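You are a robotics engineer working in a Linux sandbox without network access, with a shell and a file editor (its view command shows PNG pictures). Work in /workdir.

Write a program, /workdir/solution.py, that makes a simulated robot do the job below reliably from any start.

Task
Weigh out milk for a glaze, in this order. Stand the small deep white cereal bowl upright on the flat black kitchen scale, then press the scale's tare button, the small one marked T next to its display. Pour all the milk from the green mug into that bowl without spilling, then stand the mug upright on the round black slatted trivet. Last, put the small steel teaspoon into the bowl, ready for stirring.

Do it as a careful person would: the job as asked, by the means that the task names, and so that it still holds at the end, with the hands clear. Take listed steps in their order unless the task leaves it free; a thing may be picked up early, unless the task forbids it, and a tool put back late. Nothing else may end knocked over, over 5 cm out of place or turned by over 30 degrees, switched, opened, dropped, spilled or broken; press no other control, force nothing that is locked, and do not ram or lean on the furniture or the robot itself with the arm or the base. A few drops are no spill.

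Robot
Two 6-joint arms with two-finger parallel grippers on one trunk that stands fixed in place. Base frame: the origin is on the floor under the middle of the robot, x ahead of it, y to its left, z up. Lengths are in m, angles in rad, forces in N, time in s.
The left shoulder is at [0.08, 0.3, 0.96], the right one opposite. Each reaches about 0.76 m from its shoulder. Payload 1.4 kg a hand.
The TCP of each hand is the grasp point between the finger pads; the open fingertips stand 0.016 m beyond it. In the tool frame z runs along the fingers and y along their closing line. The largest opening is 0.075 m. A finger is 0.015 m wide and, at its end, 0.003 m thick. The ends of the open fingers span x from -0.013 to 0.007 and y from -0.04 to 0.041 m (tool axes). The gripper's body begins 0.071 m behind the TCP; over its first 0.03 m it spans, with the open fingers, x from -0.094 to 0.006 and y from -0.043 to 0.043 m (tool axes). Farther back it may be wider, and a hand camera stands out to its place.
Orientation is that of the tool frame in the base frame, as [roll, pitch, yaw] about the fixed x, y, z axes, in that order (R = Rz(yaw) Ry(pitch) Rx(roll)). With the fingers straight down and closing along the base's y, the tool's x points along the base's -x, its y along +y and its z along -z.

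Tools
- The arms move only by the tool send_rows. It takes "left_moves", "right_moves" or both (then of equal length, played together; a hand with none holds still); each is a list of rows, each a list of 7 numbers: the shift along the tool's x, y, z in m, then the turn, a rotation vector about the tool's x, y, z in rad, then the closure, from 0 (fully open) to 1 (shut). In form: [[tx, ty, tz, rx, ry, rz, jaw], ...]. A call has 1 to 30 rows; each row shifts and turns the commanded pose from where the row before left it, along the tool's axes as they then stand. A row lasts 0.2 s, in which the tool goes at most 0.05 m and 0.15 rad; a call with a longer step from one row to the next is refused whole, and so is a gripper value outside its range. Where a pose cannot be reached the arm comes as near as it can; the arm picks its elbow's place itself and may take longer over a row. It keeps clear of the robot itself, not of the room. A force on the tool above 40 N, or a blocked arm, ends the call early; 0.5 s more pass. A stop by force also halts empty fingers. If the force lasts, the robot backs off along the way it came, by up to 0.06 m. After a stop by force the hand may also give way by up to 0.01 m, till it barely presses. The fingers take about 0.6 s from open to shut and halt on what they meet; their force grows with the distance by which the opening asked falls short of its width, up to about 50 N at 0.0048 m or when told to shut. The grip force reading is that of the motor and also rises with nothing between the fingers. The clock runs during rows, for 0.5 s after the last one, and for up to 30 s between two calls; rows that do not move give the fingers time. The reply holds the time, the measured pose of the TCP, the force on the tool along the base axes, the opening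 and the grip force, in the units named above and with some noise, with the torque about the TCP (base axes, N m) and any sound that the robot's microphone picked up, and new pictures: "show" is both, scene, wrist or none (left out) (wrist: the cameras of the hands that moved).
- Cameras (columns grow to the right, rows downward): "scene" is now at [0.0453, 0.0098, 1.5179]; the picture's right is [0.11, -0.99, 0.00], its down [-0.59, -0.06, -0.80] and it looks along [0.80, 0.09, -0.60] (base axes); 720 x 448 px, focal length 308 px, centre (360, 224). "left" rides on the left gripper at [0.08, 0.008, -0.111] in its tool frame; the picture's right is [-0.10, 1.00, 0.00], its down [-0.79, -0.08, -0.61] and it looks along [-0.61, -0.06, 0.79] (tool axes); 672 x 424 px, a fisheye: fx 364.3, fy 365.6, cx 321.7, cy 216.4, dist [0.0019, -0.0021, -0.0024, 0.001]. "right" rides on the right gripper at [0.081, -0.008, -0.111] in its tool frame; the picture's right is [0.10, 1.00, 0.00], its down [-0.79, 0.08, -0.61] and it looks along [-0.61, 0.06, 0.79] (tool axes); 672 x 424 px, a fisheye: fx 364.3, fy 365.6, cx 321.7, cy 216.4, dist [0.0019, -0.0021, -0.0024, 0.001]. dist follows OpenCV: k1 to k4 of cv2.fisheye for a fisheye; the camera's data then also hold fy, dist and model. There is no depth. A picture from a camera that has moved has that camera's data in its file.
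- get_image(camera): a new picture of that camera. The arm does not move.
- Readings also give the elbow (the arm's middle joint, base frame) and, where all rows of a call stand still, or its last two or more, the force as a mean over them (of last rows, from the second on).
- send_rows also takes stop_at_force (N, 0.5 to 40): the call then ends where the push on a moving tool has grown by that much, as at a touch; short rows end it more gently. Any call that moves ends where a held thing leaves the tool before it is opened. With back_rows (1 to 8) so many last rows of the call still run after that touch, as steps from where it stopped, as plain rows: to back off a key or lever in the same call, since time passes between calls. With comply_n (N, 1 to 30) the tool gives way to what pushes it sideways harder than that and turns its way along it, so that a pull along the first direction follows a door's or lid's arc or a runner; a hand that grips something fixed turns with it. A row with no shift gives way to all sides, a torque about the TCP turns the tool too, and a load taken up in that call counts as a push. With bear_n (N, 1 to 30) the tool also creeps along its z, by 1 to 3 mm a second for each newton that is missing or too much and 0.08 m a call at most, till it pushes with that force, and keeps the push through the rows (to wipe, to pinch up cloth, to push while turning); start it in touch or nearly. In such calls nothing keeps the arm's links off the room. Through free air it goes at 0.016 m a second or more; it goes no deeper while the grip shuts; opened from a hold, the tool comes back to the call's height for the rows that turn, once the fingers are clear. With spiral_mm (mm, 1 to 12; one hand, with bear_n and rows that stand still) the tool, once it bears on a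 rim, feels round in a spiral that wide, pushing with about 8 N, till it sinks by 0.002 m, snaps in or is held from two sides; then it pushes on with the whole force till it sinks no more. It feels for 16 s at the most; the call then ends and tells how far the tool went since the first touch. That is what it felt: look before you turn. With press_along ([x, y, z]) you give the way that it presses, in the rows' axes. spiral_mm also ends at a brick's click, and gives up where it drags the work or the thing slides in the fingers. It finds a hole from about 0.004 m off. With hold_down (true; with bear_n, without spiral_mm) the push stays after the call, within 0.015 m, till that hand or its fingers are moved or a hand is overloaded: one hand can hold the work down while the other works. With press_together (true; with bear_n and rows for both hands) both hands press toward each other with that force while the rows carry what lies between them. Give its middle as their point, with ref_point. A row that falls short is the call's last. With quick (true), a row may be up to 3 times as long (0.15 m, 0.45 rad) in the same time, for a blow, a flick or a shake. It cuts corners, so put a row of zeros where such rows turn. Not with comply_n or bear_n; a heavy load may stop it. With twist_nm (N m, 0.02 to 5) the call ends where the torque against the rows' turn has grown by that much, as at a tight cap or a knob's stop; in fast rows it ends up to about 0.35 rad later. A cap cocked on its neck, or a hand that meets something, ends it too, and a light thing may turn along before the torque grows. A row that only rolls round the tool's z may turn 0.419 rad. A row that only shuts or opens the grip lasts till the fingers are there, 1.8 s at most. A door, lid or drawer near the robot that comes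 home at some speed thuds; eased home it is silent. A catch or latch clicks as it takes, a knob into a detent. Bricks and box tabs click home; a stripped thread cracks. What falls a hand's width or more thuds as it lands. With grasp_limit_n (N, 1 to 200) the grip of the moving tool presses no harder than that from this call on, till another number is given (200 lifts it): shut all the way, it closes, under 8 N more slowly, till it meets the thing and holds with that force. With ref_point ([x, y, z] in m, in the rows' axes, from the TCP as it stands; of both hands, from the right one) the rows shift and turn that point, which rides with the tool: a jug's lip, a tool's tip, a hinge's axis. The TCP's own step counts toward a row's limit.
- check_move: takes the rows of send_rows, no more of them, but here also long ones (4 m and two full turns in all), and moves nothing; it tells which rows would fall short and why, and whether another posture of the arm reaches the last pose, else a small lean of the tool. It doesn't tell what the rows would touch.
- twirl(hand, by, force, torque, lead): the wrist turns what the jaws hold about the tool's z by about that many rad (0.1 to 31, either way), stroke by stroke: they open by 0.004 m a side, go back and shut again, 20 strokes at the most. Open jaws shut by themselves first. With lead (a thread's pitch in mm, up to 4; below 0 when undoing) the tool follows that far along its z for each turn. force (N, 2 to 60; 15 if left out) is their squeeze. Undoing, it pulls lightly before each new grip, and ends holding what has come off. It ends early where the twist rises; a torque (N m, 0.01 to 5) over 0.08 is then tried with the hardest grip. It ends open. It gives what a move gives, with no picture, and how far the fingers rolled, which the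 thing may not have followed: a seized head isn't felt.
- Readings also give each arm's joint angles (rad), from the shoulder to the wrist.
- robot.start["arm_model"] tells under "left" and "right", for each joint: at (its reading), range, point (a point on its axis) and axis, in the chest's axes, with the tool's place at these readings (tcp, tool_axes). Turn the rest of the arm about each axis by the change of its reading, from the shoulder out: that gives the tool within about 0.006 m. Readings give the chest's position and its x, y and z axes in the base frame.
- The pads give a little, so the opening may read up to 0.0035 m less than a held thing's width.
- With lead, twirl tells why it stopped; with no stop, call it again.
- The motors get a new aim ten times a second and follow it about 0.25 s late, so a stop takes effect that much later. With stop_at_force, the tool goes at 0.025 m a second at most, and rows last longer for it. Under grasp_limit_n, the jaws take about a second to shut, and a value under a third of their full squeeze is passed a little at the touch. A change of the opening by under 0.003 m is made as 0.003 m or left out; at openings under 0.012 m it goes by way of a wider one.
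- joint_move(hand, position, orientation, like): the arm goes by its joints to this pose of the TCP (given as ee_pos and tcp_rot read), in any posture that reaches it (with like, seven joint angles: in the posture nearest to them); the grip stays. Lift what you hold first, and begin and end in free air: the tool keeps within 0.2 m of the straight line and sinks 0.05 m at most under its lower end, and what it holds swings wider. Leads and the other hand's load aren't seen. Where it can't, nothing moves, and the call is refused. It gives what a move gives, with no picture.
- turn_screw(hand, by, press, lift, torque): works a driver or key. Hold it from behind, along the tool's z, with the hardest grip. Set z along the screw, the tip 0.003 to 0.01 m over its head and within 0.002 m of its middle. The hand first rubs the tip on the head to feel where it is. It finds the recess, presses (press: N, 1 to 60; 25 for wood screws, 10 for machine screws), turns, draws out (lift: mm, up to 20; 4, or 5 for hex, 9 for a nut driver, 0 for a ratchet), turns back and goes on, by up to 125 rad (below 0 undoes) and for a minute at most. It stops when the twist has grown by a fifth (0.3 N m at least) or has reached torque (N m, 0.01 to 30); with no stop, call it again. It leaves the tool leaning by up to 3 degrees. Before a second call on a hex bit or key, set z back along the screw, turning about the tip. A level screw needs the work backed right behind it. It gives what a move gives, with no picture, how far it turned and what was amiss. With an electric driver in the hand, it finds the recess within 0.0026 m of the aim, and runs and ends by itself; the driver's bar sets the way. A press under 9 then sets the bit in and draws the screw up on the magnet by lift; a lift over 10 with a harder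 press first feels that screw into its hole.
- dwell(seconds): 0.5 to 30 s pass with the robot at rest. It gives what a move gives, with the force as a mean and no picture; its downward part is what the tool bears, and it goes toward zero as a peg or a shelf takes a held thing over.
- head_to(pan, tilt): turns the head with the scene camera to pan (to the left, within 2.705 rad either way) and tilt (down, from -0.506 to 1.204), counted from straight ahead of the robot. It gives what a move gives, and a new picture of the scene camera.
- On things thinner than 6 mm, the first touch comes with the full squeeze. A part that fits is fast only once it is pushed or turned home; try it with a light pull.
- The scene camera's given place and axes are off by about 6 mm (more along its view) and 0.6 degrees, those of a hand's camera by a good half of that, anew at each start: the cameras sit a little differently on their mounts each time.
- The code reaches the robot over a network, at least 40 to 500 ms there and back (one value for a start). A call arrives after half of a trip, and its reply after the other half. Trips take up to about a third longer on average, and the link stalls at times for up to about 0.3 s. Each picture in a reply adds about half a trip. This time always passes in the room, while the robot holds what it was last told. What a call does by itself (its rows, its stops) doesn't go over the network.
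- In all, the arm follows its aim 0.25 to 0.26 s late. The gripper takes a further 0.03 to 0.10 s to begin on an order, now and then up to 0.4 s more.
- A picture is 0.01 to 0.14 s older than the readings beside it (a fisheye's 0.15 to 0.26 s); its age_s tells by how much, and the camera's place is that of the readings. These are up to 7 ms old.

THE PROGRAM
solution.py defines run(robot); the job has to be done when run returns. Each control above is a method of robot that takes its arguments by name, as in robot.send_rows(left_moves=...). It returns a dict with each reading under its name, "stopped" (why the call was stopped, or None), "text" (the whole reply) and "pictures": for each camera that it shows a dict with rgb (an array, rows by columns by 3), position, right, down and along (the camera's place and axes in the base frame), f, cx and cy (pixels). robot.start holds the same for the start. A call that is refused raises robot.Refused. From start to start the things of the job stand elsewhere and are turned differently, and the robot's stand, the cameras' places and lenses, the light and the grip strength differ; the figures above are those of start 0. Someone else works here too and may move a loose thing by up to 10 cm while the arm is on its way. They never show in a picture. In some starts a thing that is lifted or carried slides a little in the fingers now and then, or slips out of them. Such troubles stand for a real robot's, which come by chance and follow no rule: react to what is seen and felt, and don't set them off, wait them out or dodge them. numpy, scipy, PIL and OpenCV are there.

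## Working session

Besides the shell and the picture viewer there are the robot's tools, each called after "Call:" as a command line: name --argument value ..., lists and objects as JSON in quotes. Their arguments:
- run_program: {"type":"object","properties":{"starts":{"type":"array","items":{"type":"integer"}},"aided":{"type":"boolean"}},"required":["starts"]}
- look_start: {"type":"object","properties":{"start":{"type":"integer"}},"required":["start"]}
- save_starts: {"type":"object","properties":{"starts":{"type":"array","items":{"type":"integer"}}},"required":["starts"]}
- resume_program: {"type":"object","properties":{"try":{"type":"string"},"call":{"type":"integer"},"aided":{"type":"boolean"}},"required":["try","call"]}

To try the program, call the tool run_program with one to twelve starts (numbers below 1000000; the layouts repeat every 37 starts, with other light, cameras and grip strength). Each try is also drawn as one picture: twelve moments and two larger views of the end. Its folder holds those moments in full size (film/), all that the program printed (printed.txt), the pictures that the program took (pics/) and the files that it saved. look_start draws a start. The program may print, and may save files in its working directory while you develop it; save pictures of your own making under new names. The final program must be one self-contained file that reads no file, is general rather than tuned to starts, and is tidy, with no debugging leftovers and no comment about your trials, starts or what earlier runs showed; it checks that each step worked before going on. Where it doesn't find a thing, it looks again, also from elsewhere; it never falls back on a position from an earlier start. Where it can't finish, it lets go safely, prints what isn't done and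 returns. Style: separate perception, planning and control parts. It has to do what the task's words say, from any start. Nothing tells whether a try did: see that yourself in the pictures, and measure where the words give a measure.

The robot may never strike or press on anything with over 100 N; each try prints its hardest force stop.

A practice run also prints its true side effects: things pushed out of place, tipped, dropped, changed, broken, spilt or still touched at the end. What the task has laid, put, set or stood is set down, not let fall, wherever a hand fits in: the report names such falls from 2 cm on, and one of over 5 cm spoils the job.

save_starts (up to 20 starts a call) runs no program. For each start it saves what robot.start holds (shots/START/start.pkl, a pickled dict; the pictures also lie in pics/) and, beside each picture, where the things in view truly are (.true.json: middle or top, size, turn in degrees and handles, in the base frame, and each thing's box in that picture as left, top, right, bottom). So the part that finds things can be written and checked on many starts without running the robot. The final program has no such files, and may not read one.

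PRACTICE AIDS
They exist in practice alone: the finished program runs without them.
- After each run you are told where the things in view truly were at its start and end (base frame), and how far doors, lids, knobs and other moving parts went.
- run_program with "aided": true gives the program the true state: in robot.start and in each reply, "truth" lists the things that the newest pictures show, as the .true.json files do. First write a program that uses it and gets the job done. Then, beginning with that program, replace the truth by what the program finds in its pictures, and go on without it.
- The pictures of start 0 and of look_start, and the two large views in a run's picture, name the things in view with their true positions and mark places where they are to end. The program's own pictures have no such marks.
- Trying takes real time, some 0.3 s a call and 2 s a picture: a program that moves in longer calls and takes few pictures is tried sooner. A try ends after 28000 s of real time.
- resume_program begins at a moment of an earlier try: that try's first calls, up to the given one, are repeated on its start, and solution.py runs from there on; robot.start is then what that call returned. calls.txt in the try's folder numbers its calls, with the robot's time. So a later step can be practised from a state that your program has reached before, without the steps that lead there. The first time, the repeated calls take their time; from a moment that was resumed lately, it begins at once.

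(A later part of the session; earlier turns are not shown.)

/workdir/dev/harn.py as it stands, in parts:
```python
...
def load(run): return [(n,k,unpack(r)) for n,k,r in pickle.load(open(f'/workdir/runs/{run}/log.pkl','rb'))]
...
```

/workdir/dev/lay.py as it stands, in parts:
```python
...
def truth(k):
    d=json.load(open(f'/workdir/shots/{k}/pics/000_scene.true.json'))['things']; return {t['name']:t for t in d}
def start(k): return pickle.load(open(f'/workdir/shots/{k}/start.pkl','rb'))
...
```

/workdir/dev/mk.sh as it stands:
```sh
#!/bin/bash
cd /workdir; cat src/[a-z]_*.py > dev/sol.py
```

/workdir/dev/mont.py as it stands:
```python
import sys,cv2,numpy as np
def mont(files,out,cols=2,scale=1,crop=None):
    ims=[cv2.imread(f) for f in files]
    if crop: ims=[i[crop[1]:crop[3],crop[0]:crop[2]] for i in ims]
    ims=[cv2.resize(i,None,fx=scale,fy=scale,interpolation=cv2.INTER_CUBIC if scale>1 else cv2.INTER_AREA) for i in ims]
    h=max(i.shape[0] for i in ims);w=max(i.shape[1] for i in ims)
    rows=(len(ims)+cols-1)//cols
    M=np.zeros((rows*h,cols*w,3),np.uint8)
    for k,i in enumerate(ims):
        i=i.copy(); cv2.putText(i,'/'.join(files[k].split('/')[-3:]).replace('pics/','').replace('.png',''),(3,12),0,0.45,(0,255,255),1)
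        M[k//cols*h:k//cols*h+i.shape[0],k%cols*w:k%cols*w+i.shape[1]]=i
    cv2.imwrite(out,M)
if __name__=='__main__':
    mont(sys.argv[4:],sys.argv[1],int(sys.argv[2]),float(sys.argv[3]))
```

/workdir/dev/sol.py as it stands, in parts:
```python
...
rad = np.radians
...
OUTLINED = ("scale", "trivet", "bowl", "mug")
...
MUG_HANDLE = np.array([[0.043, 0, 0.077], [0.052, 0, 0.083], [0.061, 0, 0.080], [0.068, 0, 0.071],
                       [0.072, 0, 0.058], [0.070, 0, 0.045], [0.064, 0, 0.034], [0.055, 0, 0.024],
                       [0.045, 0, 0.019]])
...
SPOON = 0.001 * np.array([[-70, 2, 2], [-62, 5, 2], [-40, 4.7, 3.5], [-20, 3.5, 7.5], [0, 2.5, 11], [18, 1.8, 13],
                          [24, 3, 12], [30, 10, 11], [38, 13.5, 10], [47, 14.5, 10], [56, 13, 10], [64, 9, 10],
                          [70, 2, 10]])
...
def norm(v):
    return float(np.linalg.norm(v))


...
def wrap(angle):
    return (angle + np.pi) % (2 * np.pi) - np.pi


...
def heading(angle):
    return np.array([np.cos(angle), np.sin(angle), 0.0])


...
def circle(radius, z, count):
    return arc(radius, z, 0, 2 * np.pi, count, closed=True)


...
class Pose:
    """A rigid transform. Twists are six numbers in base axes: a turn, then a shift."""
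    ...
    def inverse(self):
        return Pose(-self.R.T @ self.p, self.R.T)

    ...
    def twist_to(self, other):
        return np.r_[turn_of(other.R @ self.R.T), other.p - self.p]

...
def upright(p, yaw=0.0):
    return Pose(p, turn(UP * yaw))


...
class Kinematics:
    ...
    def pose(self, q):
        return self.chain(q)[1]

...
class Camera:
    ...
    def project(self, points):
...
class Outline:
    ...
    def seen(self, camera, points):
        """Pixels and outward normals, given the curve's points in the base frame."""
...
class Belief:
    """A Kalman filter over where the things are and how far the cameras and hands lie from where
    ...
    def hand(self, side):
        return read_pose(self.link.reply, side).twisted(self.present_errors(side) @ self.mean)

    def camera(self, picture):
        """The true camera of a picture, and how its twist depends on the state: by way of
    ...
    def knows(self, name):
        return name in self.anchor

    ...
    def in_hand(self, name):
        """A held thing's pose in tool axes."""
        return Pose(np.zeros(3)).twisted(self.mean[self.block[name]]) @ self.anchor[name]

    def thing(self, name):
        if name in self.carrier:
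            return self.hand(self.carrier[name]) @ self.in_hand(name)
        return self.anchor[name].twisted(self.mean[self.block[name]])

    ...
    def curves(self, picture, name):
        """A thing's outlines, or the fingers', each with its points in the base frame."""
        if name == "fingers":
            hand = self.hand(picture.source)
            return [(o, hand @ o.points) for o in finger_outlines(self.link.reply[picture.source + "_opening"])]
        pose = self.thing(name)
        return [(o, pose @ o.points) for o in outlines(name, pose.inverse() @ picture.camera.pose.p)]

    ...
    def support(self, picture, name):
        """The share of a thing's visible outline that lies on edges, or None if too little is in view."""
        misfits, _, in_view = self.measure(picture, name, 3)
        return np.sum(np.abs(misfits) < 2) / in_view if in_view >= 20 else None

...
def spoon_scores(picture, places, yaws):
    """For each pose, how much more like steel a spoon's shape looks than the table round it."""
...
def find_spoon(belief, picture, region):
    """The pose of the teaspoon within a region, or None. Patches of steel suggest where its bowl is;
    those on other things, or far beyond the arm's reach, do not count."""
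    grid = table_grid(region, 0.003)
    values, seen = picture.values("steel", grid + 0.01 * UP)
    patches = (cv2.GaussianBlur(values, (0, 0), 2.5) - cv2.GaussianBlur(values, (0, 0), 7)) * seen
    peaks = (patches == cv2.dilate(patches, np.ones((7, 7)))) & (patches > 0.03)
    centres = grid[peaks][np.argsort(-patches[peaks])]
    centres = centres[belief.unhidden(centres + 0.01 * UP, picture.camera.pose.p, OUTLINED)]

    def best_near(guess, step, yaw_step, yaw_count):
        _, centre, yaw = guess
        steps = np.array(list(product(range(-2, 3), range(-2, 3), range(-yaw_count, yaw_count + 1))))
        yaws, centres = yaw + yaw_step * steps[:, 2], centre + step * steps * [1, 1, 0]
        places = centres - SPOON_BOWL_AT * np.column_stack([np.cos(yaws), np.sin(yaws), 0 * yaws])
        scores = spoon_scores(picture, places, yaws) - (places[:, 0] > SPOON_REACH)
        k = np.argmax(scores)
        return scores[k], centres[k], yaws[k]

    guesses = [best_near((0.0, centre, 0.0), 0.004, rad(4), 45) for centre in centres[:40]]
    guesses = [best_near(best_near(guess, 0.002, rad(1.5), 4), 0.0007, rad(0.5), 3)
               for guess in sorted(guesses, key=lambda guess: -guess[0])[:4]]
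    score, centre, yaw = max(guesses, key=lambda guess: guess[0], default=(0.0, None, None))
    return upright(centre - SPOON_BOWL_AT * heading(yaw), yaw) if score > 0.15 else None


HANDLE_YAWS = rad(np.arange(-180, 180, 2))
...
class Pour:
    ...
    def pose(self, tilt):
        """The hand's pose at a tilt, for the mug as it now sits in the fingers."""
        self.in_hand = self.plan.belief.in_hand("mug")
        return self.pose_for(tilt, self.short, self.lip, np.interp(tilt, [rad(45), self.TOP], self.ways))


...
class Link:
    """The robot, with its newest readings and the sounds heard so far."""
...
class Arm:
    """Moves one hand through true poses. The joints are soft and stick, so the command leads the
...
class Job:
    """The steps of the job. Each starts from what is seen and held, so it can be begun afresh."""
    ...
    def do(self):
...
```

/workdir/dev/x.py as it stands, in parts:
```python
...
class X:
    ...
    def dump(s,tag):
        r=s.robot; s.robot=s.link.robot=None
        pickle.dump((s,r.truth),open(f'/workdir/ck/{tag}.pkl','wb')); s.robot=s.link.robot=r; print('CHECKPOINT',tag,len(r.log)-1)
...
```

```bash
cd /workdir; sed -i 's/if score > 0.15 else None/if score > 0.195 else None/' src/c_find.py; ls ck; ls runs/013_start7 | head -20; head -5 runs/013_start7/calls.txt
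cat > dev/hooks.py <<'E'


# ---------------- development hooks ----------------
import pickle, time, functools, traceback, os
NM={'scale':'kitchen scale','bowl':'cereal bowl','mug':'mug','trivet':'trivet','spoon':'teaspoon'}
def tpose(t):
    a=rad(t['yaw']); c=np.array([*t['centre'][:2],t['foot_top_z'][0]])
    return upright(c-(0.019*heading(a) if t['name']=='mug' else 0),a)
def mm(v): return (np.asarray(v)*1000).round(1).tolist()
def dg(v): return np.degrees(v).round(1).tolist()
def pack(r):
    r=dict(r); r['pictures']={c:{**p,'rgb':cv2.imencode('.png',p['rgb'])[1]} for c,p in r.get('pictures',{}).items()}; return r
class Rec:
    def __init__(s,robot,base=0): s._r=robot; s.base=base; s.start=robot.start; s.Refused=robot.Refused; s.log=[('start',{},pack(robot.start))]; s.truth={t['name']:t for t in robot.start.get('truth') or []}; s.fresh=s.truth; s.t=0
    @property
    def n(s): return s.base+len(s.log)-1
    def __getattr__(s,n):
        def f(**k):
            try: r=getattr(s._r,n)(**k)
            except s.Refused as e:
                s.log.append(('refused',k,{'text':str(e)})); raise
            s.log.append((n,k,pack(r))); s.fresh={t['name']:t for t in r.get('truth') or []}; s.truth.update(s.fresh); s.t=r.get('t',s.t)
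            for l in r['text'].split('\n'):
                if not l.startswith(('t:','left_','right_','chest','head','left joints','right joints')) and n not in('get_image','head_to'): print(f'      #{s.n}>',l[:160])
            return r
        return f
    def save(s): pickle.dump(s.log,open('log.pkl','wb'))
REC=None; DEPTH=[0]; OVER=True
def say(*a): print(f'[{REC.n:3d} {REC.t:5.0f}]'+' '*DEPTH[0],*a)
def show(v):
    if isinstance(v,Arm): return v.side
    if isinstance(v,Pose): return f'{mm(v.p)}'
    if callable(v): return 'f'
    if isinstance(v,np.ndarray): return str(v.round(3).tolist())
    return str(v)
def trace(cls,name,after=None):
    f=getattr(cls,name)
    @functools.wraps(f)
    def g(self,*a,**k):
        say(name,*map(show,a)); DEPTH[0]+=1
        try:
            r=f(self,*a,**k)
            if after: say('->',after(self,r,*a))
            return r
        finally: DEPTH[0]-=1
    setattr(cls,name,g)
def errs(B):
    o=[]
    for n in NM:
        t=REC.fresh.get(NM[n])
        if B.knows(n) and t:
            P=B.thing(n)
            if n in B.carrier:
                c=P@{'bowl':[0,0,.034],'mug':[.019,0,.0475],'spoon':[0,0,.007]}[n]; o.append(f'{n}* {mm(c-t["centre"])} tilt {dg(P.tilt)}')
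            else:
                T=tpose(t); o.append(f'{n} {mm((P.p-T.p)[:2])}'+(f' {dg(wrap(P.yaw-T.yaw))}' if n in('scale','mug','spoon') else ''))
    return ' '.join(o)
def overlay(B,pic):
    if not OVER: return
    im=B.link.reply['pictures'][pic.source]['rgb'][...,::-1].copy(); im[pic.free<.5]=im[pic.free<.5]//4*3
    pts=[]
    for n in OUTLINED:
        if B.knows(n): pts+=[o.seen(pic.camera,P)[0] for o,P in B.curves(pic,n)]
    if B.knows('spoon'): pts.append(pic.camera.project(B.thing('spoon')@(SPOON*[1,0,1])))
    if B.knows('mug'): pts.append(pic.camera.project(B.thing('mug')@MUG_HANDLE))
    if pic.source!='scene': pts+=[o.seen(pic.camera,P)[0][::2] for o,P in B.curves(pic,'fingers')]
    for u in np.vstack(pts) if pts else []: cv2.circle(im,tuple(np.round(np.clip(u,-1e4,1e4)).astype(int).tolist()),1,(0,0,255),-1)
    cv2.putText(im,f'{REC.n} {pic.source}',(5,18),0,.6,(255,255,0),2)
    cv2.imwrite(f'ov_{REC.n:03d}.jpg',im,[1,90])
_update=Belief.update
def update(self,pic):
    h=self.hand(pic.source) if pic.source!='scene' else None
    s=_update(self,pic); overlay(self,pic)
    say(pic.source,{k:round(float(v),2) for k,v in s.items() if v is not None},*(['hand',mm(self.hand(pic.source).p-h.p),dg(norm(h.twist_to(self.hand(pic.source))[:3]))] if h else []),'|',errs(self))
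    return s
Belief.update=update
_locate=Belief.locate
def locate(self,pic,name,region):
    r=_locate(self,pic,name,region); overlay(self,pic)
    x=''
    if r: P=self.thing(name); x=f'{mm(P.p)} {dg(P.yaw)} '+('%.2f'%(spoon_scores(pic,P.p[None],np.array([P.yaw]))[0] if name=='spoon' else self.support(pic,name)))
    say('locate',name,r,x,'|',errs(self) if r else ''); return r
Belief.locate=locate
def spy(name,fmt):
    f=globals()[name]
    def g(*a,**k):
        t0=time.process_time(); r=f(*a,**k); x=fmt(r,*a)
        if x is not None: say(name,x,'(%.1fs)'%(time.process_time()-t0))
        return r
    globals()[name]=g
pit=lambda P:dg(np.arcsin(-P.R[2,2]))
spy('display_width',lambda r,*a:str(r))
spy('handle_yaw',lambda r,v:f'{r and dg(r)} max {v.max():.1f} at {dg(HANDLE_YAWS[np.argmax(v)])}')
spy('plan_bowl_grasp',lambda r,*a:f'pitch {pit(r)}')
spy('plan_press',lambda r,*a:f'pitch {pit(r)}')
spy('plan_mug_turn',lambda r,p,*a:f'pitch {pit(r[0])} turn {dg(wrap(r[1].yaw-p.belief.thing("mug").yaw))} move {mm(r[1].p-p.belief.thing("mug").p)}')
spy('pouring_pitches',lambda r,*a:dg(r))
spy('plan_spoon_grasp',lambda r,*a:f'pitch {pit(r)}')
spy('plan_spoon_rest',lambda r,p:f'pitch {pit(r)} slope {dg(np.arcsin(-(r@p.belief.in_hand("spoon")).R[2,0]))}')
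for n in ['survey','view','find_handle','set_down','withdraw','turn_mug','take_mug','take_spoon','recover','give_up']: trace(Job,n)
trace(Job,'reach_for',lambda s,r,arm,name,grasp,o:f'pitch {pit(grasp)} off {mm((s.belief.thing(name)@grasp).inverse()@arm.pose.p)} {dg(norm(arm.pose.twist_to(s.belief.thing(name)@grasp)[:3]))}')
trace(Job,'lift',lambda s,r,arm,*a:f'opening {mm(arm.opening)} weight {arm.weight:.1f}')
_grip=Arm.grip
def grip(self,o,force=200):
    _grip(self,o,force)
    if o<.07 and abs(self.opening-o)>.002: say('grip',mm(o),'->',mm(self.opening))
Arm.grip=grip
Link.__getstate__=lambda s:{**s.__dict__,'robot':None}
def checkpoint(name):
    f=getattr(Job,name)
    def g(self):
        pickle.dump(pickle.dumps(self),open(f'ck_{REC.n:03d}_{name}.pkl','wb')); say('=====',name)
        return f(self)
    setattr(Job,name,g)
STEPS=['begin','stand_bowl','press_tare','pour_milk','stand_mug','lay_spoon']
import sys,types
def dump_state(o):
    if isinstance(o,(Job,Link,Belief,Arm,Planner,Kinematics,Pose)): return o
for n in STEPS:
    def mk(n):
        f=getattr(Job,n)
        def g(self):
            B=self.belief
            st=dict(mean=B.mean,cov=B.cov,anchor={k:(v.p,v.R) for k,v in B.anchor.items()},carrier=B.carrier,last=B.last_joints,reply={k:v for k,v in self.link.reply.items() if k!='pictures'},
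                job={k:v for k,v in self.__dict__.items() if isinstance(v,(int,float,bool,str))},taken={k:(v.p,v.R) for k,v in self.taken_from.items()},
                arms=[{k:((v.p,v.R) if isinstance(v,Pose) else v) for k,v in a.__dict__.items() if k not in('link','belief','plan','kinematics')} for a in self.arms])
            pickle.dump(st,open(f'ck_{REC.n:03d}_{n}.pkl','wb')); say('=====',n)
            return f(self)
        setattr(Job,n,g)
    mk(n)
RESUME=None; UNTIL=None
#CONFIG
class Until(Exception): pass
def run(robot):
    global REC
    t0=time.process_time()
    if RESUME:
        st=pickle.load(open(RESUME,'rb')); nm=os.path.basename(RESUME)[:-4].split('_',2); REC=Rec(robot,int(nm[1])); REC.start={**st['reply'],**robot.start}
        job=Job(REC); B=job.belief; B.mean,B.cov,B.carrier,B.last_joints=st['mean'],st['cov'],st['carrier'],st['last']; B.anchor={k:Pose(*v) for k,v in st['anchor'].items()}
        job.__dict__.update(st['job']); job.taken_from={k:Pose(*v) for k,v in st['taken'].items()}
        for a,d in zip(job.arms,st['arms']): a.__dict__.update({k:(Pose(*v) if k=='command' else v) for k,v in d.items()})
        for n in STEPS[:STEPS.index(nm[2])]: setattr(job,n,lambda:None)
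    else:
        REC=Rec(robot); job=Job(REC)
    if UNTIL:
        for n in STEPS[STEPS.index(UNTIL)+1:]: setattr(job,n,lambda:None)
    try: job.do()
    except Exception: print(traceback.format_exc())
    finally: REC.save()
    say('cpu %.0f'%(time.process_time()-t0))
E
python - <<'E'
p='/workdir/dev/hooks.py'; s=open(p).read()
a=s.index("Link.__getstate__"); b=s.index("STEPS=['begin'"); s=s[:a]+s[b:]
a=s.index("import sys,types"); b=s.index("for n in STEPS:\n    def mk"); s=s[:a]+s[b:]
open(p,'w').write(s)
E
cat > dev/build.sh <<'E'
#!/bin/bash
# usage: build.sh ['python config line']
cd /workdir; bash dev/mk.sh; python - "$1" <<'P'
import sys
open('solution.py','w').write(open('dev/sol.py').read()+open('dev/hooks.py').read().replace('#CONFIG',sys.argv[1]))
P
python -m py_compile solution.py && python -m pyflakes dev/sol.py 2>/dev/null; true
E
chmod +x dev/build.sh; dev/build.sh; python -c "import solution"
```

```text
b7.pkl
h7.pkl
s14.pkl
t7.pkl
calls.txt
film
film.png
log.pkl
o004.png
o007.png
o010.png
o016.png
o022.png
o028.png
o033.png
o037.png
o041.png
o045.png
o049.png
pics
printed.txt
solution.py
1 2.4 s send_rows
2 3.2 s joint_move
3 5.4 s send_rows
4 6.2 s joint_move
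5 7.3 s head_to
```

Call:
run_program --starts '[7]' --aided true

```text
start 7: the program ran to its end; ended at 232 s after 182 calls; force stops 0; side effects: none; picture: runs/014_start7/film.png
truly, at the start (base frame, m): cereal bowl middle [0.685, 0.355, 0.914], turned 6.0 degrees; kitchen scale middle [0.68, 0.135, 0.889], turned -90.0 degrees; kitchen scale tare button middle [0.594, 0.08, 0.899], slid to -0.0 (shut 0.0, open 0.002); mug middle [0.641, -0.026, 0.927], turned -158.0 degrees; trivet middle [0.714, -0.228, 0.889], turned -180.0 degrees; teaspoon middle [0.523, 0.307, 0.887], turned -115.0 degrees
truly, at the end (base frame, m): cereal bowl middle [0.664, 0.139, 0.932], turned -28.0 degrees; kitchen scale middle [0.668, 0.148, 0.889], turned -100.0 degrees; kitchen scale tare button middle [0.574, 0.108, 0.899], slid to -0.0 (shut 0.0, open 0.002); mug middle [0.641, -0.026, 0.927], turned -158.0 degrees; trivet middle [0.714, -0.228, 0.889], turned -180.0 degrees; teaspoon middle [0.523, 0.307, 0.887], turned -115.0 degrees
truly, parts that move: kitchen scale tare button slides from 0 (shut) to 2 (open) mm: -0 at the start, -0 to 1.2 on the way, -0 at the end; cutlery drawer slides from 0 (shut) to 400 (open) mm: 0 at the start, 0 to 0 on the way, 0 at the end
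  202] recover
[160   204]  withdraw right
[164   211]  survey
[165   212]   scene {'scale': 0.9, 'trivet': 0.92, 'bowl': 0.94, 'mug': 0.89} | scale [-7.4, 0.8] 0.5 bowl [-7.3, 1.7] mug [-8.4, 0.3] -23.7 trivet [-9.6, 2.0] spoon [0.2, 3.3] -0.0
[165   212] ===== pour_milk
[165   212] survey bowl mug
[166   213]  scene {'scale': 0.89, 'trivet': 0.92, 'bowl': 0.94, 'mug': 0.89} | scale [-7.4, 0.8] 0.5 bowl [-7.3, 1.7] mug [-8.4, 0.3] -23.7 trivet [-9.7, 2.1] spoon [0.2, 3.3] -0.0
[166   213] pouring_pitches [30.0, 27.0, 24.0, 35.0, 21.0] (0.4s)
[166   213] take_mug [0.524, 0.471, 0.419, 0.611, 0.367]
[166   213]  find_handle right
[166   213]   view right mug 62 40
[168   217]    right {'scale': 1.0, 'trivet': 0.87, 'bowl': 1.0, 'mug': 0.82} hand [-0.6, -0.4, -0.7] 0.1 | scale [-7.3, 0.8] 0.5 bowl [-7.2, 1.7] mug [-8.3, 0.4] -23.7 trivet [-9.6, 2.1] spoon [0.2, 3.3] -0.0
[168   217]   view right mug 62 -40
[170   219]    right {'scale': 1.0, 'trivet': 0.9, 'bowl': 1.0, 'mug': 0.88} hand [0.1, -0.1, 0.7] 0.1 | scale [-7.5, 0.5] 0.5 bowl [-7.4, 1.4] mug [-8.6, 0.0] -23.7 trivet [-9.9, 1.7] spoon [0.2, 3.3] -0.0
[170   219]   handle_yaw None max 0.0 at -176.0 (0.0s)
[170   219]   view right mug 62 0
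[172   220]    right {'scale': 1.0, 'trivet': 0.93, 'bowl': 1.0, 'mug': 0.82} hand [0.0, 0.2, 0.1] 0.0 | scale [-7.5, 0.5] 0.5 bowl [-7.4, 1.4] mug [-8.6, 0.0] -23.7 trivet [-9.9, 1.6] spoon [0.2, 3.3] -0.0
[172   220]   handle_yaw None max 0.0 at -176.0 (0.0s)
[172   220]   view right mug 62 65
[174   221]    right {'scale': 0.99, 'trivet': 0.9, 'bowl': 1.0, 'mug': 0.83} hand [0.1, 0.1, 0.1] 0.0 | scale [-7.5, 0.5] 0.5 bowl [-7.4, 1.4] mug [-8.5, 0.0] -23.7 trivet [-9.8, 1.6] spoon [0.2, 3.3] -0.0
[174   221]   handle_yaw None max 0.0 at -176.0 (0.0s)
[174   221]   view right mug 62 -65
[176   222]    right {'scale': 1.0, 'trivet': 0.87, 'bowl': 1.0, 'mug': 0.88} hand [0.1, 0.1, -0.0] 0.0 | scale [-7.5, 0.5] 0.5 bowl [-7.4, 1.4] mug [-8.5, 0.1] -23.7 trivet [-9.7, 1.6] spoon [0.2, 3.3] -0.0
[176   222]   handle_yaw None max 0.0 at -176.0 (0.0s)
Setback: cannot see the mug's handle.
[176   222] give_up
[176   222] recover
[177   223]  withdraw right
[181   231]  survey
[182   232]   scene {'scale': 0.89, 'trivet': 0.92, 'bowl': 0.94, 'mug': 0.89} | scale [-7.5, 0.5] 0.5 bowl [-7.4, 1.4] mug [-8.5, 0.1] -23.7 trivet [-9.8, 1.6] spoon [0.2, 3.3] -0.0
Not done: pour the milk into the bowl; stand the mug on the trivet; put the teaspoon into the bowl.
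[182   232] cpu 13
```

```bash
cd /workdir; head -c 9000 runs/014_start7/printed.txt; ls runs/014_start7
```

```text
[  0     0] ===== begin
[  4     6] ===== stand_bowl
[  4     6] survey scale trivet bowl mug spoon
[  5     7]  scene {} | 
[  5     7]  locate scale True [679.8, 135.8, 880.0] -90.5 0.85 | scale [-0.2, 0.8] -0.5
[  5     7]  locate trivet True [701.7, -220.2, 880.0] 161.3 0.98 | scale [-2.6, 3.9] -0.6 trivet [-12.3, 7.8]
[  5     7]  locate bowl True [685.1, 355.5, 880.0] -151.2 0.97 | scale [-5.1, 1.3] -0.5 bowl [0.1, 0.5] trivet [-12.0, 6.0]
[  5     7]  locate mug True [653.4, -16.8, 880.0] 178.3 0.89 | scale [-4.5, 2.0] -0.5 bowl [0.8, 1.5] mug [-5.2, 2.1] -23.7 trivet [-11.3, 6.3]
[  5     7]  locate spoon True [523.2, 310.3, 880.0] -115.0 0.27 | scale [-4.5, 2.0] -0.5 bowl [0.8, 1.5] mug [-5.2, 2.1] -23.7 trivet [-11.3, 6.3] spoon [0.2, 3.3] -0.0
[  5     7] view left scale 60
[  7    13]  left {'scale': 1.0, 'trivet': 0.41, 'bowl': 1.0, 'mug': 0.77} hand [-6.2, 6.4, -8.0] 2.8 | scale [-1.4, 0.3] -0.6 bowl [4.1, 1.4] mug [-3.7, -0.3] -23.7 trivet [-9.9, 3.6] spoon [0.2, 3.3] -0.0
[  7    13] view left bowl 65 -15 -50
[ 10    17]  left {'scale': 1.0, 'bowl': 1.0} hand [-1.4, -8.8, 1.7] 0.5 | scale [-7.6, -1.9] -0.0 bowl [-5.5, -1.1] mug [-8.3, -2.6] -23.7 trivet [-12.1, 1.3] spoon [0.2, 3.3] -0.0
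[ 10    17] plan_bowl_grasp pitch 55.5 (0.0s)
[ 10    17] reach_for left bowl [68.5, 8.9, 57.7] 0.036
[ 14    23]  left {'scale': 1.0, 'bowl': 0.83} hand [-1.4, 0.4, 2.3] 0.7 | scale [-9.4, -1.2] -0.1 bowl [-7.4, -0.6] mug [-9.9, -1.9] -23.7 trivet [-13.6, 2.0] spoon [0.2, 3.3] -0.0
[ 18    27]  left {'scale': 1.0, 'bowl': 0.95} hand [1.3, -0.3, -0.5] 0.2 | scale [-9.0, -1.2] -0.1 bowl [-7.4, -0.5] mug [-9.7, -1.9] -23.7 trivet [-13.2, 2.0] spoon [0.2, 3.3] -0.0
[ 21    31]  -> pitch 55.5 off [2.5, -2.7, 2.9] 0.6
[ 21    31] lift left bowl 3.0
[ 22    32]  grip 0.0 -> 11.2
[ 26    38]  -> opening 11.2 weight 3.3
[ 26    38] set_down left bowl f scale
[ 27    38]  left {'bowl': 1.0, 'scale': 0.96, 'mug': 0.61} hand [0.3, 0.2, -0.3] 0.2 | scale [-8.0, -1.3] -0.2 bowl* [-1.9, 2.4, 2.4] tilt 1.0 mug [-8.5, -2.3] -23.7 trivet [-12.2, 1.6] spoon [0.2, 3.3] -0.0
[ 28    38]  scene {'scale': 0.86, 'trivet': 0.97, 'mug': 0.89} | scale [-8.3, -1.5] -0.2 bowl* [-1.9, 2.2, 2.4] tilt 1.0 mug [-8.9, -2.4] -23.7 trivet [-13.5, 1.7] spoon [0.2, 3.3] -0.0
[ 30    42]  left {'bowl': 1.0, 'scale': 1.0} hand [-1.6, 0.4, -0.6] 0.1 | scale [-9.2, -2.4] -0.1 bowl* [-3.3, -2.3, 0.6] tilt 1.1 mug [-9.5, -3.4] -23.7 trivet [-13.8, 0.8] spoon [0.2, 3.3] -0.0
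[ 31    42]  scene {'scale': 1.0, 'trivet': 0.97, 'mug': 0.9} | scale [-9.3, -2.6] -0.1 bowl* [-3.4, -2.6, 0.6] tilt 1.1 mug [-9.8, -3.6] -23.7 trivet [-14.7, 0.8] spoon [0.2, 3.3] -0.0
[ 35    48]  withdraw left
[ 39    56] survey bowl scale
[ 40    57]  scene {'scale': 0.75, 'trivet': 1.0, 'bowl': 0.94, 'mug': 0.9} | scale [-9.4, -2.8] -0.1 bowl [-6.6, -2.9] mug [-10.0, -3.7] -23.7 trivet [-15.3, 0.9] spoon [0.2, 3.3] -0.0
[ 40    57] ===== press_tare
[ 40    57] view left scale 60 0 -60
[ 42    61]  left {'scale': 1.0, 'bowl': 1.0} hand [-1.0, 2.0, -0.5] 0.4 | scale [-9.7, -2.7] -0.1 bowl [-8.0, -3.1] mug [-10.3, -3.6] -23.7 trivet [-15.6, 1.1] spoon [0.2, 3.3] -0.0
[ 42    61] plan_press pitch 34.0 (0.0s)
[ 47    68] left {'scale': 0.98, 'mug': 0.98} hand [-1.7, 1.1, -1.1] 0.1 | scale [-10.0, -2.6] -0.1 bowl [-8.4, -2.9] mug [-10.5, -3.5] -23.7 trivet [-15.7, 1.2] spoon [0.2, 3.3] -0.0
[ 50    70] left {'scale': 0.95, 'mug': 0.96} hand [-0.1, -0.3, -0.1] 0.1 | scale [-9.8, -2.5] -0.0 bowl [-8.3, -2.9] mug [-10.3, -3.5] -23.7 trivet [-15.6, 1.3] spoon [0.2, 3.3] -0.0
      #51> heard: click
[ 52    74] view left scale 68 0
[ 55    78]  left {'scale': 0.06, 'trivet': 0.7, 'bowl': 0.17, 'mug': 0.79} hand [0.2, 0.7, 0.9] 0.3 | scale [1.8, -15.7] 10.0 bowl [-0.6, -17.1] mug [-10.7, -3.7] -23.7 trivet [-14.7, 0.8] spoon [0.2, 3.3] -0.0
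Setback: the scale is not where it was.
[ 55    78] recover
[ 56    79]  withdraw left
[ 60    86]  survey
[ 61    88]   scene {'scale': 0.11, 'trivet': 0.97, 'bowl': 0.23, 'mug': 0.9} | scale [1.7, -15.9] 10.0 bowl [-0.7, -17.3] mug [-10.8, -3.9] -23.7 trivet [-15.1, 0.8] spoon [0.2, 3.3] -0.0
[ 61    88]   locate scale True [658.5, 145.1, 880.0] -99.2 0.86 | scale [-9.5, -2.9] 0.8 bowl [-0.7, -17.1] mug [-10.7, -3.7] -23.7 trivet [-14.9, 1.0] spoon [0.2, 3.3] -0.0
[ 61    88]   locate bowl True [656.4, 135.8, 898.0] -166.8 0.92 | scale [-9.5, -2.8] 0.8 bowl [-7.6, -3.2] mug [-10.7, -3.6] -23.7 trivet [-14.9, 1.2] spoon [0.2, 3.3] -0.0
[ 61    88] ===== press_tare
[ 61    88] view left scale 60 0 -60
[ 63    91]  left {'scale': 1.0, 'bowl': 1.0} hand [0.4, -0.0, -0.0] 0.1 | scale [-9.1, -2.9] 0.6 bowl [-8.3, -2.9] mug [-10.7, -3.5] -23.7 trivet [-14.9, 1.3] spoon [0.2, 3.3] -0.0
[ 63    91] plan_press pitch 50.0 (0.0s)
[ 68    97] left {'scale': 1.0, 'bowl': 1.0, 'mug': 0.98} hand [1.5, 1.0, -0.3] 0.2 | scale [-9.1, -2.7] 0.5 bowl [-8.2, -2.4] mug [-10.7, -3.4] -23.7 trivet [-14.9, 1.4] spoon [0.2, 3.3] -0.0
[ 72   100] left {'scale': 0.86, 'mug': 0.75} hand [0.1, 0.1, -0.5] 0.1 | scale [-9.0, -2.5] 0.6 bowl [-8.2, -2.3] mug [-10.5, -3.3] -23.7 trivet [-14.7, 1.5] spoon [0.2, 3.3] -0.0
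      #74> heard: click
[ 75   104] view left scale 68 0
[ 77   107]  left {'scale': 1.0, 'trivet': 0.74, 'bowl': 1.0, 'mug': 0.78} hand [1.2, -0.3, -0.6] 0.1 | scale [-8.8, -2.1] 0.3 bowl [-8.1, -2.1] mug [-10.6, -3.1] -23.7 trivet [-14.2, 1.5] spoon [0.2, 3.3] -0.0
[ 77   107] display_width 0.48000000000000004 (0.0s)
[ 80   113] ===== pour_milk
[ 80   113] survey bowl mug
[ 81   114]  scene {'scale': 0.89, 'trivet': 0.97, 'bowl': 0.94, 'mug': 0.9} | scale [-8.8, -2.2] 0.4 bowl [-8.1, -2.2] mug [-10.7, -3.1] -23.7 trivet [-14.5, 1.6] spoon [0.2, 3.3] -0.0
[ 81   114] pouring_pitches [30.0, 27.0, 24.0, 35.0, 21.0] (0.4s)
[ 81   114] take_mug [0.524, 0.471, 0.419, 0.611, 0.367]
[ 81   114]  find_handle right
[ 81   114]   view right mug 62 40
[ 83   118]    right {'scale': 0.95, 'trivet': 0.73, 'bowl': 1.0, 'mug': 0.71} hand [-7.1, -6.8, -5.7] 2.0 | scale [-7.4, 1.4] 0.7 bowl [-7.0, 1.5] mug [-8.5, 0.5] -23.7 trivet [-10.9, 5.0] spoon [0.2, 3.3] -0.0
[ 83   118]   view right mug 62 -40
[ 85   120]    right {'scale': 1.0, 'trivet': 0.71, 'bowl': 1.0, 'mug': 0.79} hand [-1.9, 1.2, -0.8] 0.3 | scale [-7.3, 1.4] 0.7 bowl [-7.1, 1.6] mug [-8.4, 0.5] -23.7 trivet [-10.5, 4.5] spoon [0.2, 3.3] -0.0
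[ 85   120]   handle_yaw None max 4.7 at -158.0 (0.0s)
[ 85   120]   view right mug 62 0
[ 87   121]    right {'scale': 0.87, 'trivet': 0.61, 'bowl': 1.0, 'mug': 0.78} hand [-1.3, 0.0, 0.5] 0.1 | scale [-7.5, 0.6] 0.6 bowl [-7.3, 0.9] mug [-8.9, -0.2] -23.7 trivet [-11.2, 3.5] spoon [0.2, 3.3] -0.0
[ 87   121]   handle_yaw None max 4.7 at -158.0 (0.0s)
[ 87   121]   view right mug 62 65
[ 89   122]    right {'scale': 0.78, 'trivet': 0.68, 'bowl': 0.89, 'mug': 0.82} hand [-1.1, -0.9, 1.1] 0.1 | scale [-8.1, -0.8] 0.5 bowl [-7.9, -0.5] mug [-9.8, -1.7] -23.7 trivet [-12.5, 1.6] spoon [0.2, 3.3] -0.0
[ 89   122]   handle_yaw None max 4.7 at -158.0 (0.0s)
[ 89   122]   view right mug 62 -65
[ 91   124]    right {'scale': 1.0, 'trivet': 0.72, 'bowl': 1.0, 'mug': 0.79} hand [-0.1, 0.4, -0.3] 0.0 | scale [-8.0, -0.6] 0.5 bowl [-7.8, -0.2] mug [-9.6, -1.4] -23.7 trivet [-12.0, 1.6] spoon [0.2, 3.3] -0.0
[ 91   124]   handle_yaw None max 4.7 at -158.0 (0.0s)
Setback: cannot see the mug's handle.
[ 91   124] recover
[ 92   125]  withdraw right
[ 96   132]  survey
[ 97   133]   scene {'scale': 0.9, 'trivet': 0.95, 'bowl': 0.94, 'mug': 0.9} | scale [-8.0, -0.6] 0.5 bowl [-7.8, -0.2] mug [-9.7, -1.4] -23.7 trivet [-12.2, 1.8] spoon [0.2, 3.3] -0.0
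[ 97   133] ===== pour_milk
[ 97   133] survey bowl mug
[ 98   134]  scene {'scale': 0.9, 'trivet': 0.95, 'bowl': 0.94, 'mug': 0.9} | scale [-8.1, -0.6] 0.5 bowl [-7.8, -0.3] mug [-9.7, -1.4] -23.7 trivet [-12.4, 1.9] spoon [0.2, 3.3] -0.0
[ 98   134] pouring_pitches [30.0, 27.0, 24.0, 35.0, 21.0] (0.4s)
[ 98   134] take_mug [0.524, 0.471, 0.419, 0.611, 0.367]
[ 98   134]  find_handle right
[ 98   134]   view right mug 62 40
[100   138]    right {'scale': 1.0, 'trivet': 0.87, 'bowl': 1.0, 'mug': 0.76} hand [0.6, -0.4, 1.0] 0.1 | scale [-8.0, -0.5] 0.5 bowl [-7.8, -0.1] mug [-9.6, -1.3] -23.7 trivet [-12.1, 1.8] spoon [0.2, 3.3] -0.0
[100   138]   view right mug 62 -40
[102   140]    right {'scale': 1.0, 'trivet': 0.74, 'bowl': 0.98, 'mug': 0.79} hand [0.0, 0.3, -0.3] 0.1 | scale [-7.8, -0.1] 0.5 bowl [-7.7, 0.3] mug [-9.3, -0.9] -23.7 trivet [-11.6, 2.0] spoon [0.2, 3.3] -0.0
[102   140]   handle_yaw None max 0.0 at -176.0 (0.0s)
[102   140]   view right mug 62 0
[104   141]    right {'scale': 1.0, 'trivet': 0.77, 'bowl': 0.98, 'mug': 0.82} hand [0.0, 0.6, -0.5] 0.1 | scale [-7.6, 0.5] 0.6 bowl [-7.4, 1.0] mug [-8.9, -0.2] -23.7 trivet [-10.8, 2.6] spoon [0.2, 3.3] -0.0
[104   141]   handle_yaw None max 0.0 at -176.0 (0.0s)
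[104   141]   view right mug 62 65
[106   142]    right {'scale': 1.0, 'trivet': 0.77, 'bowl': 1.0, 'mug': 0.86} hand [-0.0, 0.1, 0.3] 0.0 | scale [-7.6calls.txt
ck_000_begin.pkl
ck_004_stand_bowl.pkl
ck_040_press_tare.pkl
ck_061_press_tare.pkl
ck_080_pour_milk.pkl
ck_097_pour_milk.pkl
ck_114_pour_milk.pkl
ck_131_pour_milk.pkl
ck_148_pour_milk.pkl
ck_165_pour_milk.pkl
film
film.png
log.pkl
ov_005.jpg
ov_007.jpg
ov_010.jpg
ov_014.jpg
ov_018.jpg
ov_027.jpg
ov_028.jpg
ov_030.jpg
ov_031.jpg
ov_040.jpg
ov_042.jpg
ov_047.jpg
ov_050.jpg
ov_055.jpg
ov_061.jpg
ov_063.jpg
ov_068.jpg
ov_072.jpg
ov_077.jpg
ov_081.jpg
ov_083.jpg
ov_085.jpg
ov_087.jpg
ov_089.jpg
ov_091.jpg
ov_097.jpg
ov_098.jpg
ov_100.jpg
ov_102.jpg
ov_104.jpg
ov_106.jpg
ov_108.jpg
ov_114.jpg
ov_115.jpg
ov_117.jpg
ov_119.jpg
ov_121.jpg
ov_123.jpg
ov_125.jpg
ov_131.jpg
ov_132.jpg
ov_134.jpg
ov_136.jpg
ov_138.jpg
ov_140.jpg
ov_142.jpg
ov_148.jpg
ov_149.jpg
ov_151.jpg
ov_153.jpg
ov_155.jpg
ov_157.jpg
ov_159.jpg
ov_165.jpg
ov_166.jpg
ov_168.jpg
ov_170.jpg
ov_172.jpg
ov_174.jpg
ov_176.jpg
ov_182.jpg
pics
printed.txt
solution.py
```

View /workdir/runs/014_start7/film.png

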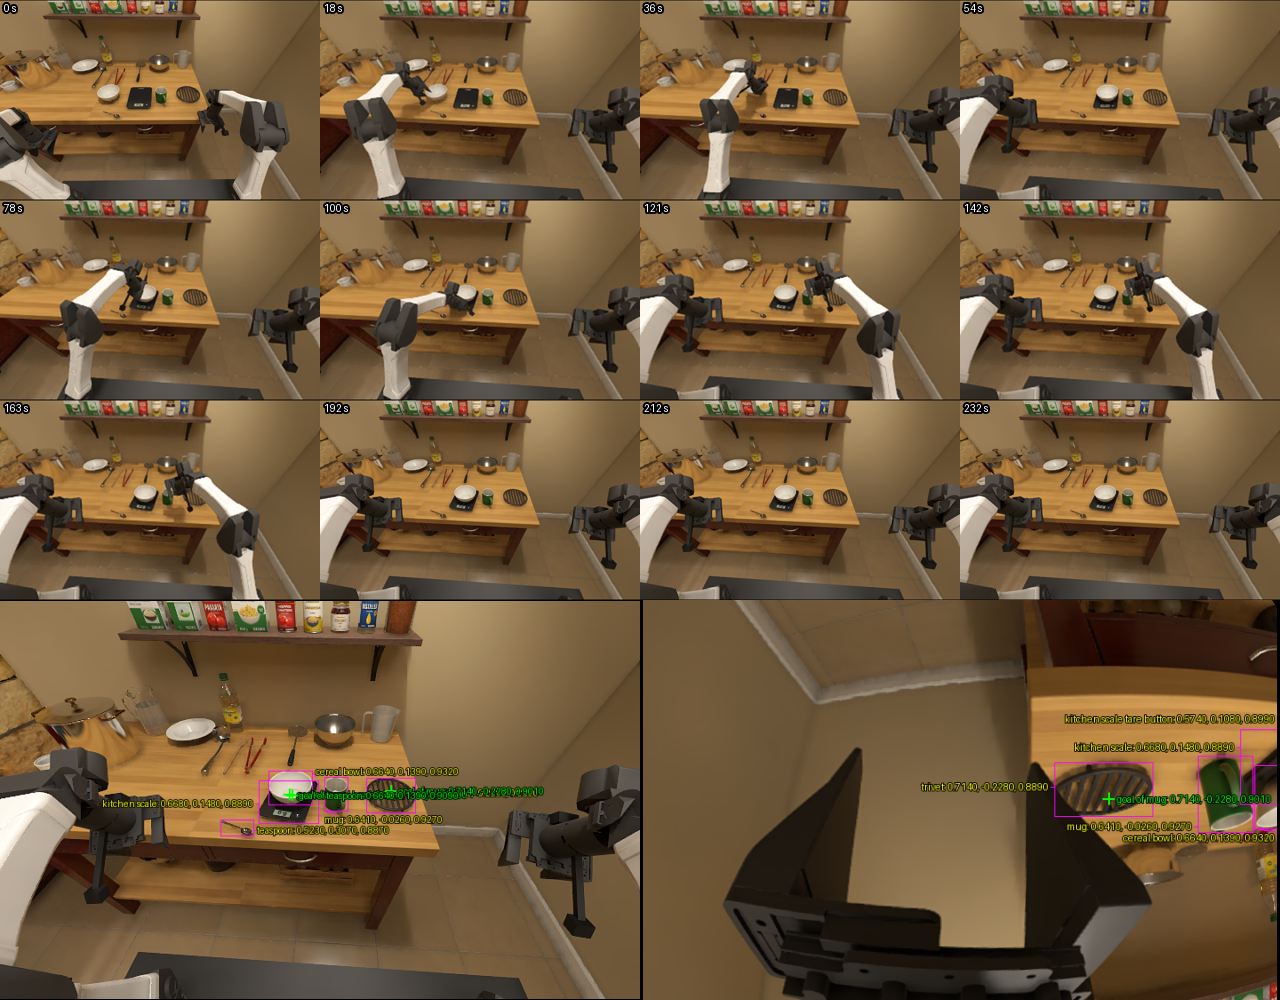

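```bash
cd /workdir/runs/014_start7; python ../../dev/mont.py /tmp/o.png 3 0.75 ov_042.jpg ov_047.jpg ov_050.jpg ov_055.jpg ov_068.jpg ov_072.jpg ov_077.jpg ov_083.jpg ov_085.jpg ov_087.jpg ov_089.jpg ov_091.jpg; cd ../../dev; python - <<'E'
from harn import *
L=load('014_start7')
for i in list(range(43,57))+list(range(68,78)):
    n,k,r=L[i]
    t={t['name']:t for t in r.get('truth') or []}
    s=t.get('kitchen scale')
    print(i,n,len(k.get('left_moves',[])),r['t'],mm(r['left_ee_pos']),r['left_wrist_force'],r.get('heard'),s and (s['centre'],s['yaw']))
E
```

```text
43 send_rows 2 62.2 [ 590.   159.1 1013.7] [-2.8, 1.0, -0.6] None ([0.68, 0.135, 0.889], -90.0)
44 send_rows 6 64.3 [ 548.7  169.2 1137.3] [-7.6, -0.1, -6.0] None ([0.68, 0.135, 0.889], -90.0)
45 send_rows 7 66.4 [575.9  81.5 986.1] [8.4, -2.2, 0.3] None ([0.68, 0.135, 0.889], -90.0)
46 send_rows 3 67.6 [575.2  81.4 943.4] [-0.1, -0.7, 2.5] None ([0.68, 0.135, 0.889], -90.0)Traceback (most recent call last):
  File "<stdin>", line 7, in <module>
KeyError: 't'
```

View /tmp/o.png

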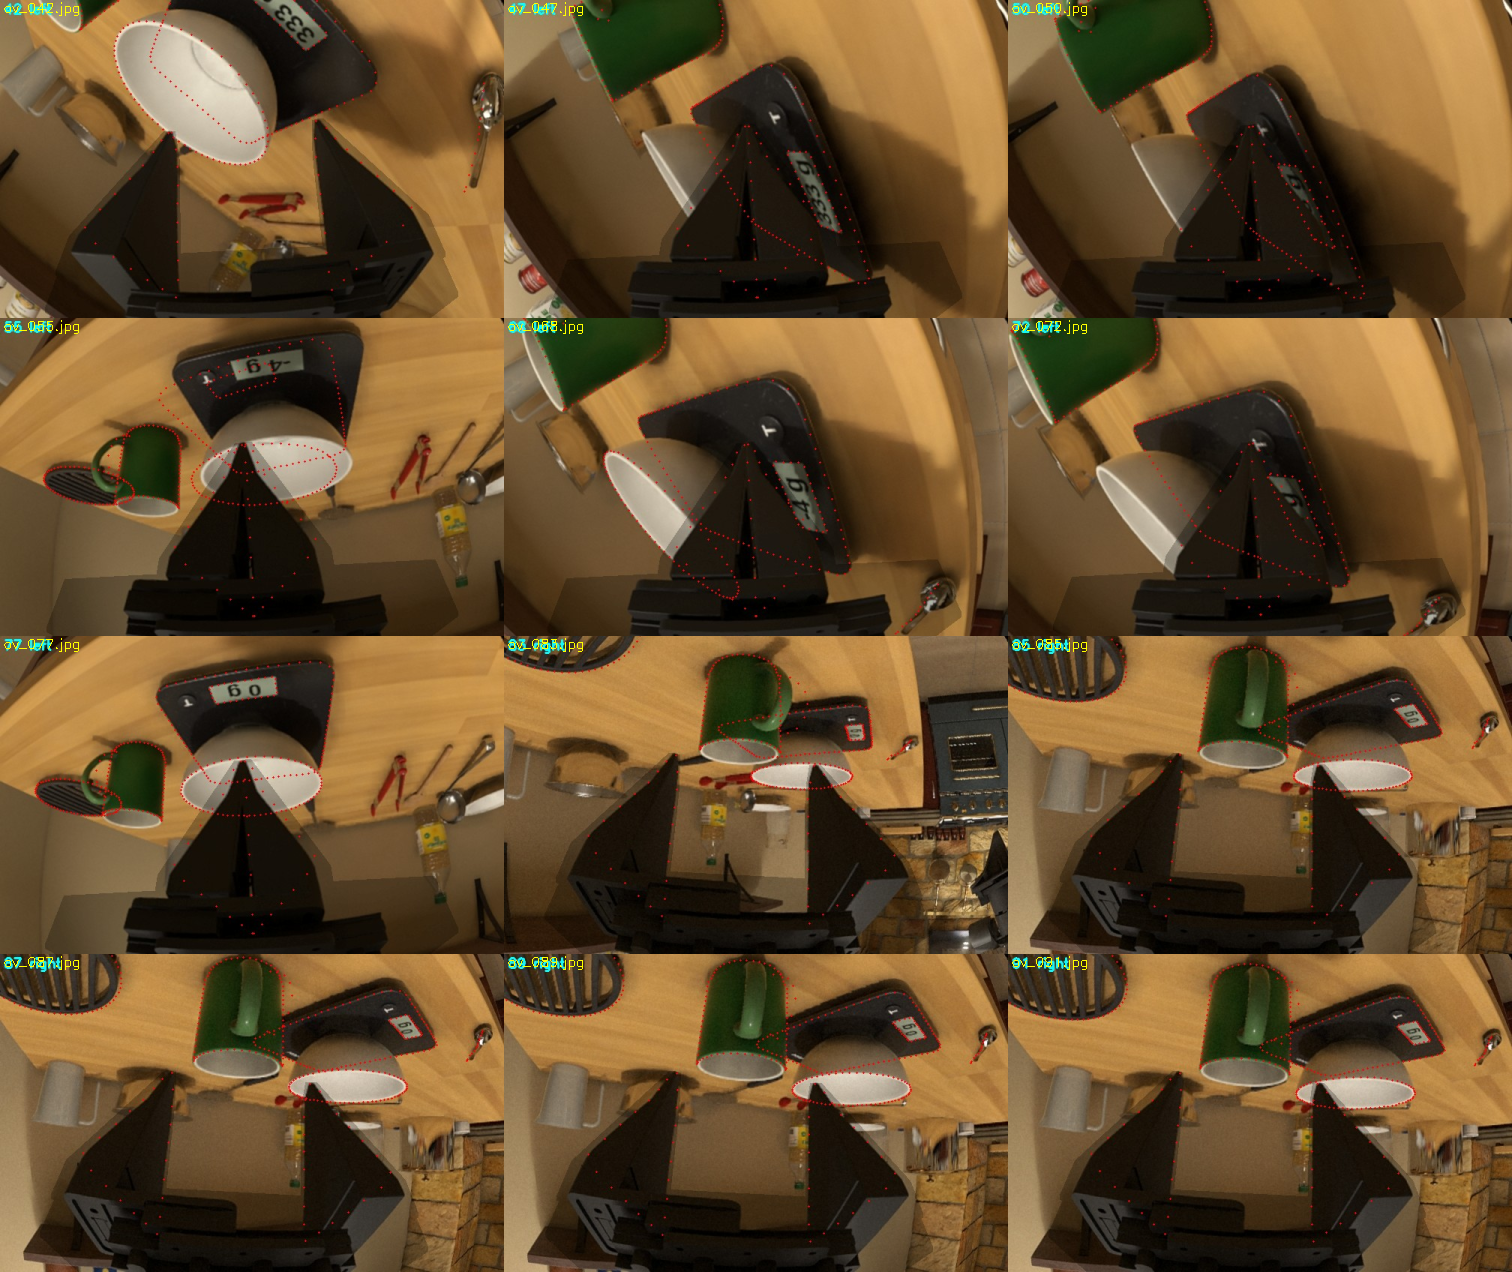

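```bash
cd /workdir/dev; python - <<'E'
from harn import *
L=load('014_start7')
for i in list(range(46,57))+list(range(68,78)):
    n,k,r=L[i]
    t={t['name']:t for t in r.get('truth') or []}
    s=t.get('kitchen scale')
    if 't' in r: print(i,n,len(k.get('left_moves',[])),r['t'],mm(r['left_ee_pos']),dg(r['left_tcp_rot']),r['left_wrist_force'],r.get('heard'),s and (s['centre'],s['yaw']))
    else: print(i,n,s and (s['centre'],s['yaw']))
E
```

```text
46 send_rows 3 67.6 [575.2  81.4 943.4] [-121.9    8.6 -118.8] [-0.1, -0.7, 2.5] None ([0.68, 0.135, 0.889], -90.0)
47 get_image ([0.68, 0.135, 0.889], -90.0)
48 send_rows 4 69.1 [576.7  80.3 926.6] [-121.8    8.7 -118.8] [-0.2, 0.5, 2.3] None ([0.68, 0.135, 0.889], -90.0)
49 send_rows 1 69.9 [578.8  81.  929.7] [-121.7    9.1 -119. ] [-4.3, 1.2, 0.9] None ([0.68, 0.135, 0.889], -90.0)
50 get_image ([0.68, 0.135, 0.889], -90.0)
51 send_rows 5 71.7 [580.   81.6 920.1] [-121.     9.2 -118.9] [-5.0, 1.3, 3.6] click ([0.68, 0.135, 0.889], -90.0)
52 send_rows 6 73.5 [573.8  87.6 925.3] [-125.8    9.4 -118.7] [2.6, -1.0, -6.4] None ([0.676, 0.139, 0.889], -93.0)
53 send_rows 3 74.8 [572.1  93.5 954.4] [-127.6    9.7 -118. ] [-3.9, 1.6, -7.3] None ([0.674, 0.142, 0.903], -95.0)
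54 send_rows 14 78.2 [ 533.2  149.6 1022.4] [179.7  32.3 161.8] [-6.8, 2.0, -3.3] None ([0.668, 0.148, 0.889], -100.0)
55 get_image ([0.668, 0.148, 0.889], -100.0)
56 send_rows 2 79.4 [ 533.2  149.5 1022.5] [179.7  32.3 161.8] [-5.4, 1.2, -3.5] None ([0.668, 0.148, 0.889], -100.0)
68 get_image ([0.668, 0.148, 0.889], -100.0)
69 send_rows 4 98.1 [561.1 107.3 927.2] [-138.4    6.3 -119.2] [-4.9, 0.9, 1.9] None ([0.668, 0.148, 0.889], -100.0)
70 send_rows 1 99.0 [561.6 106.6 928.4] [-137.8    7.1 -119.2] [8.2, -2.5, -0.5] None ([0.668, 0.148, 0.889], -100.0)
71 send_rows 1 99.9 [562.5 106.3 932.8] [-138.     7.  -119.3] [4.5, -1.1, -1.4] None ([0.668, 0.148, 0.889], -100.0)
72 get_image ([0.668, 0.148, 0.889], -100.0)
73 send_rows 1 100.8 [562.2 106.8 930.4] [-137.6    6.3 -119.2] [1.3, -1.0, -0.1] None ([0.668, 0.148, 0.889], -100.0)
74 send_rows 5 102.4 [563.  105.7 922.3] [-137.1    6.4 -119.3] [-0.6, 0.0, 3.5] click ([0.668, 0.148, 0.889], -100.0)
75 send_rows 6 104.2 [562.3 106.2 953.9] [-137.1    6.2 -119.1] [-0.1, 0.2, -2.5] None ([0.668, 0.148, 0.889], -100.0)
76 send_rows 13 107.4 [ 520.8  173.7 1030.8] [180.   33.5 164.4] [0.8, -0.1, 1.2] None ([0.668, 0.148, 0.889], -100.0)
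77 get_image ([0.668, 0.148, 0.889], -100.0)
```

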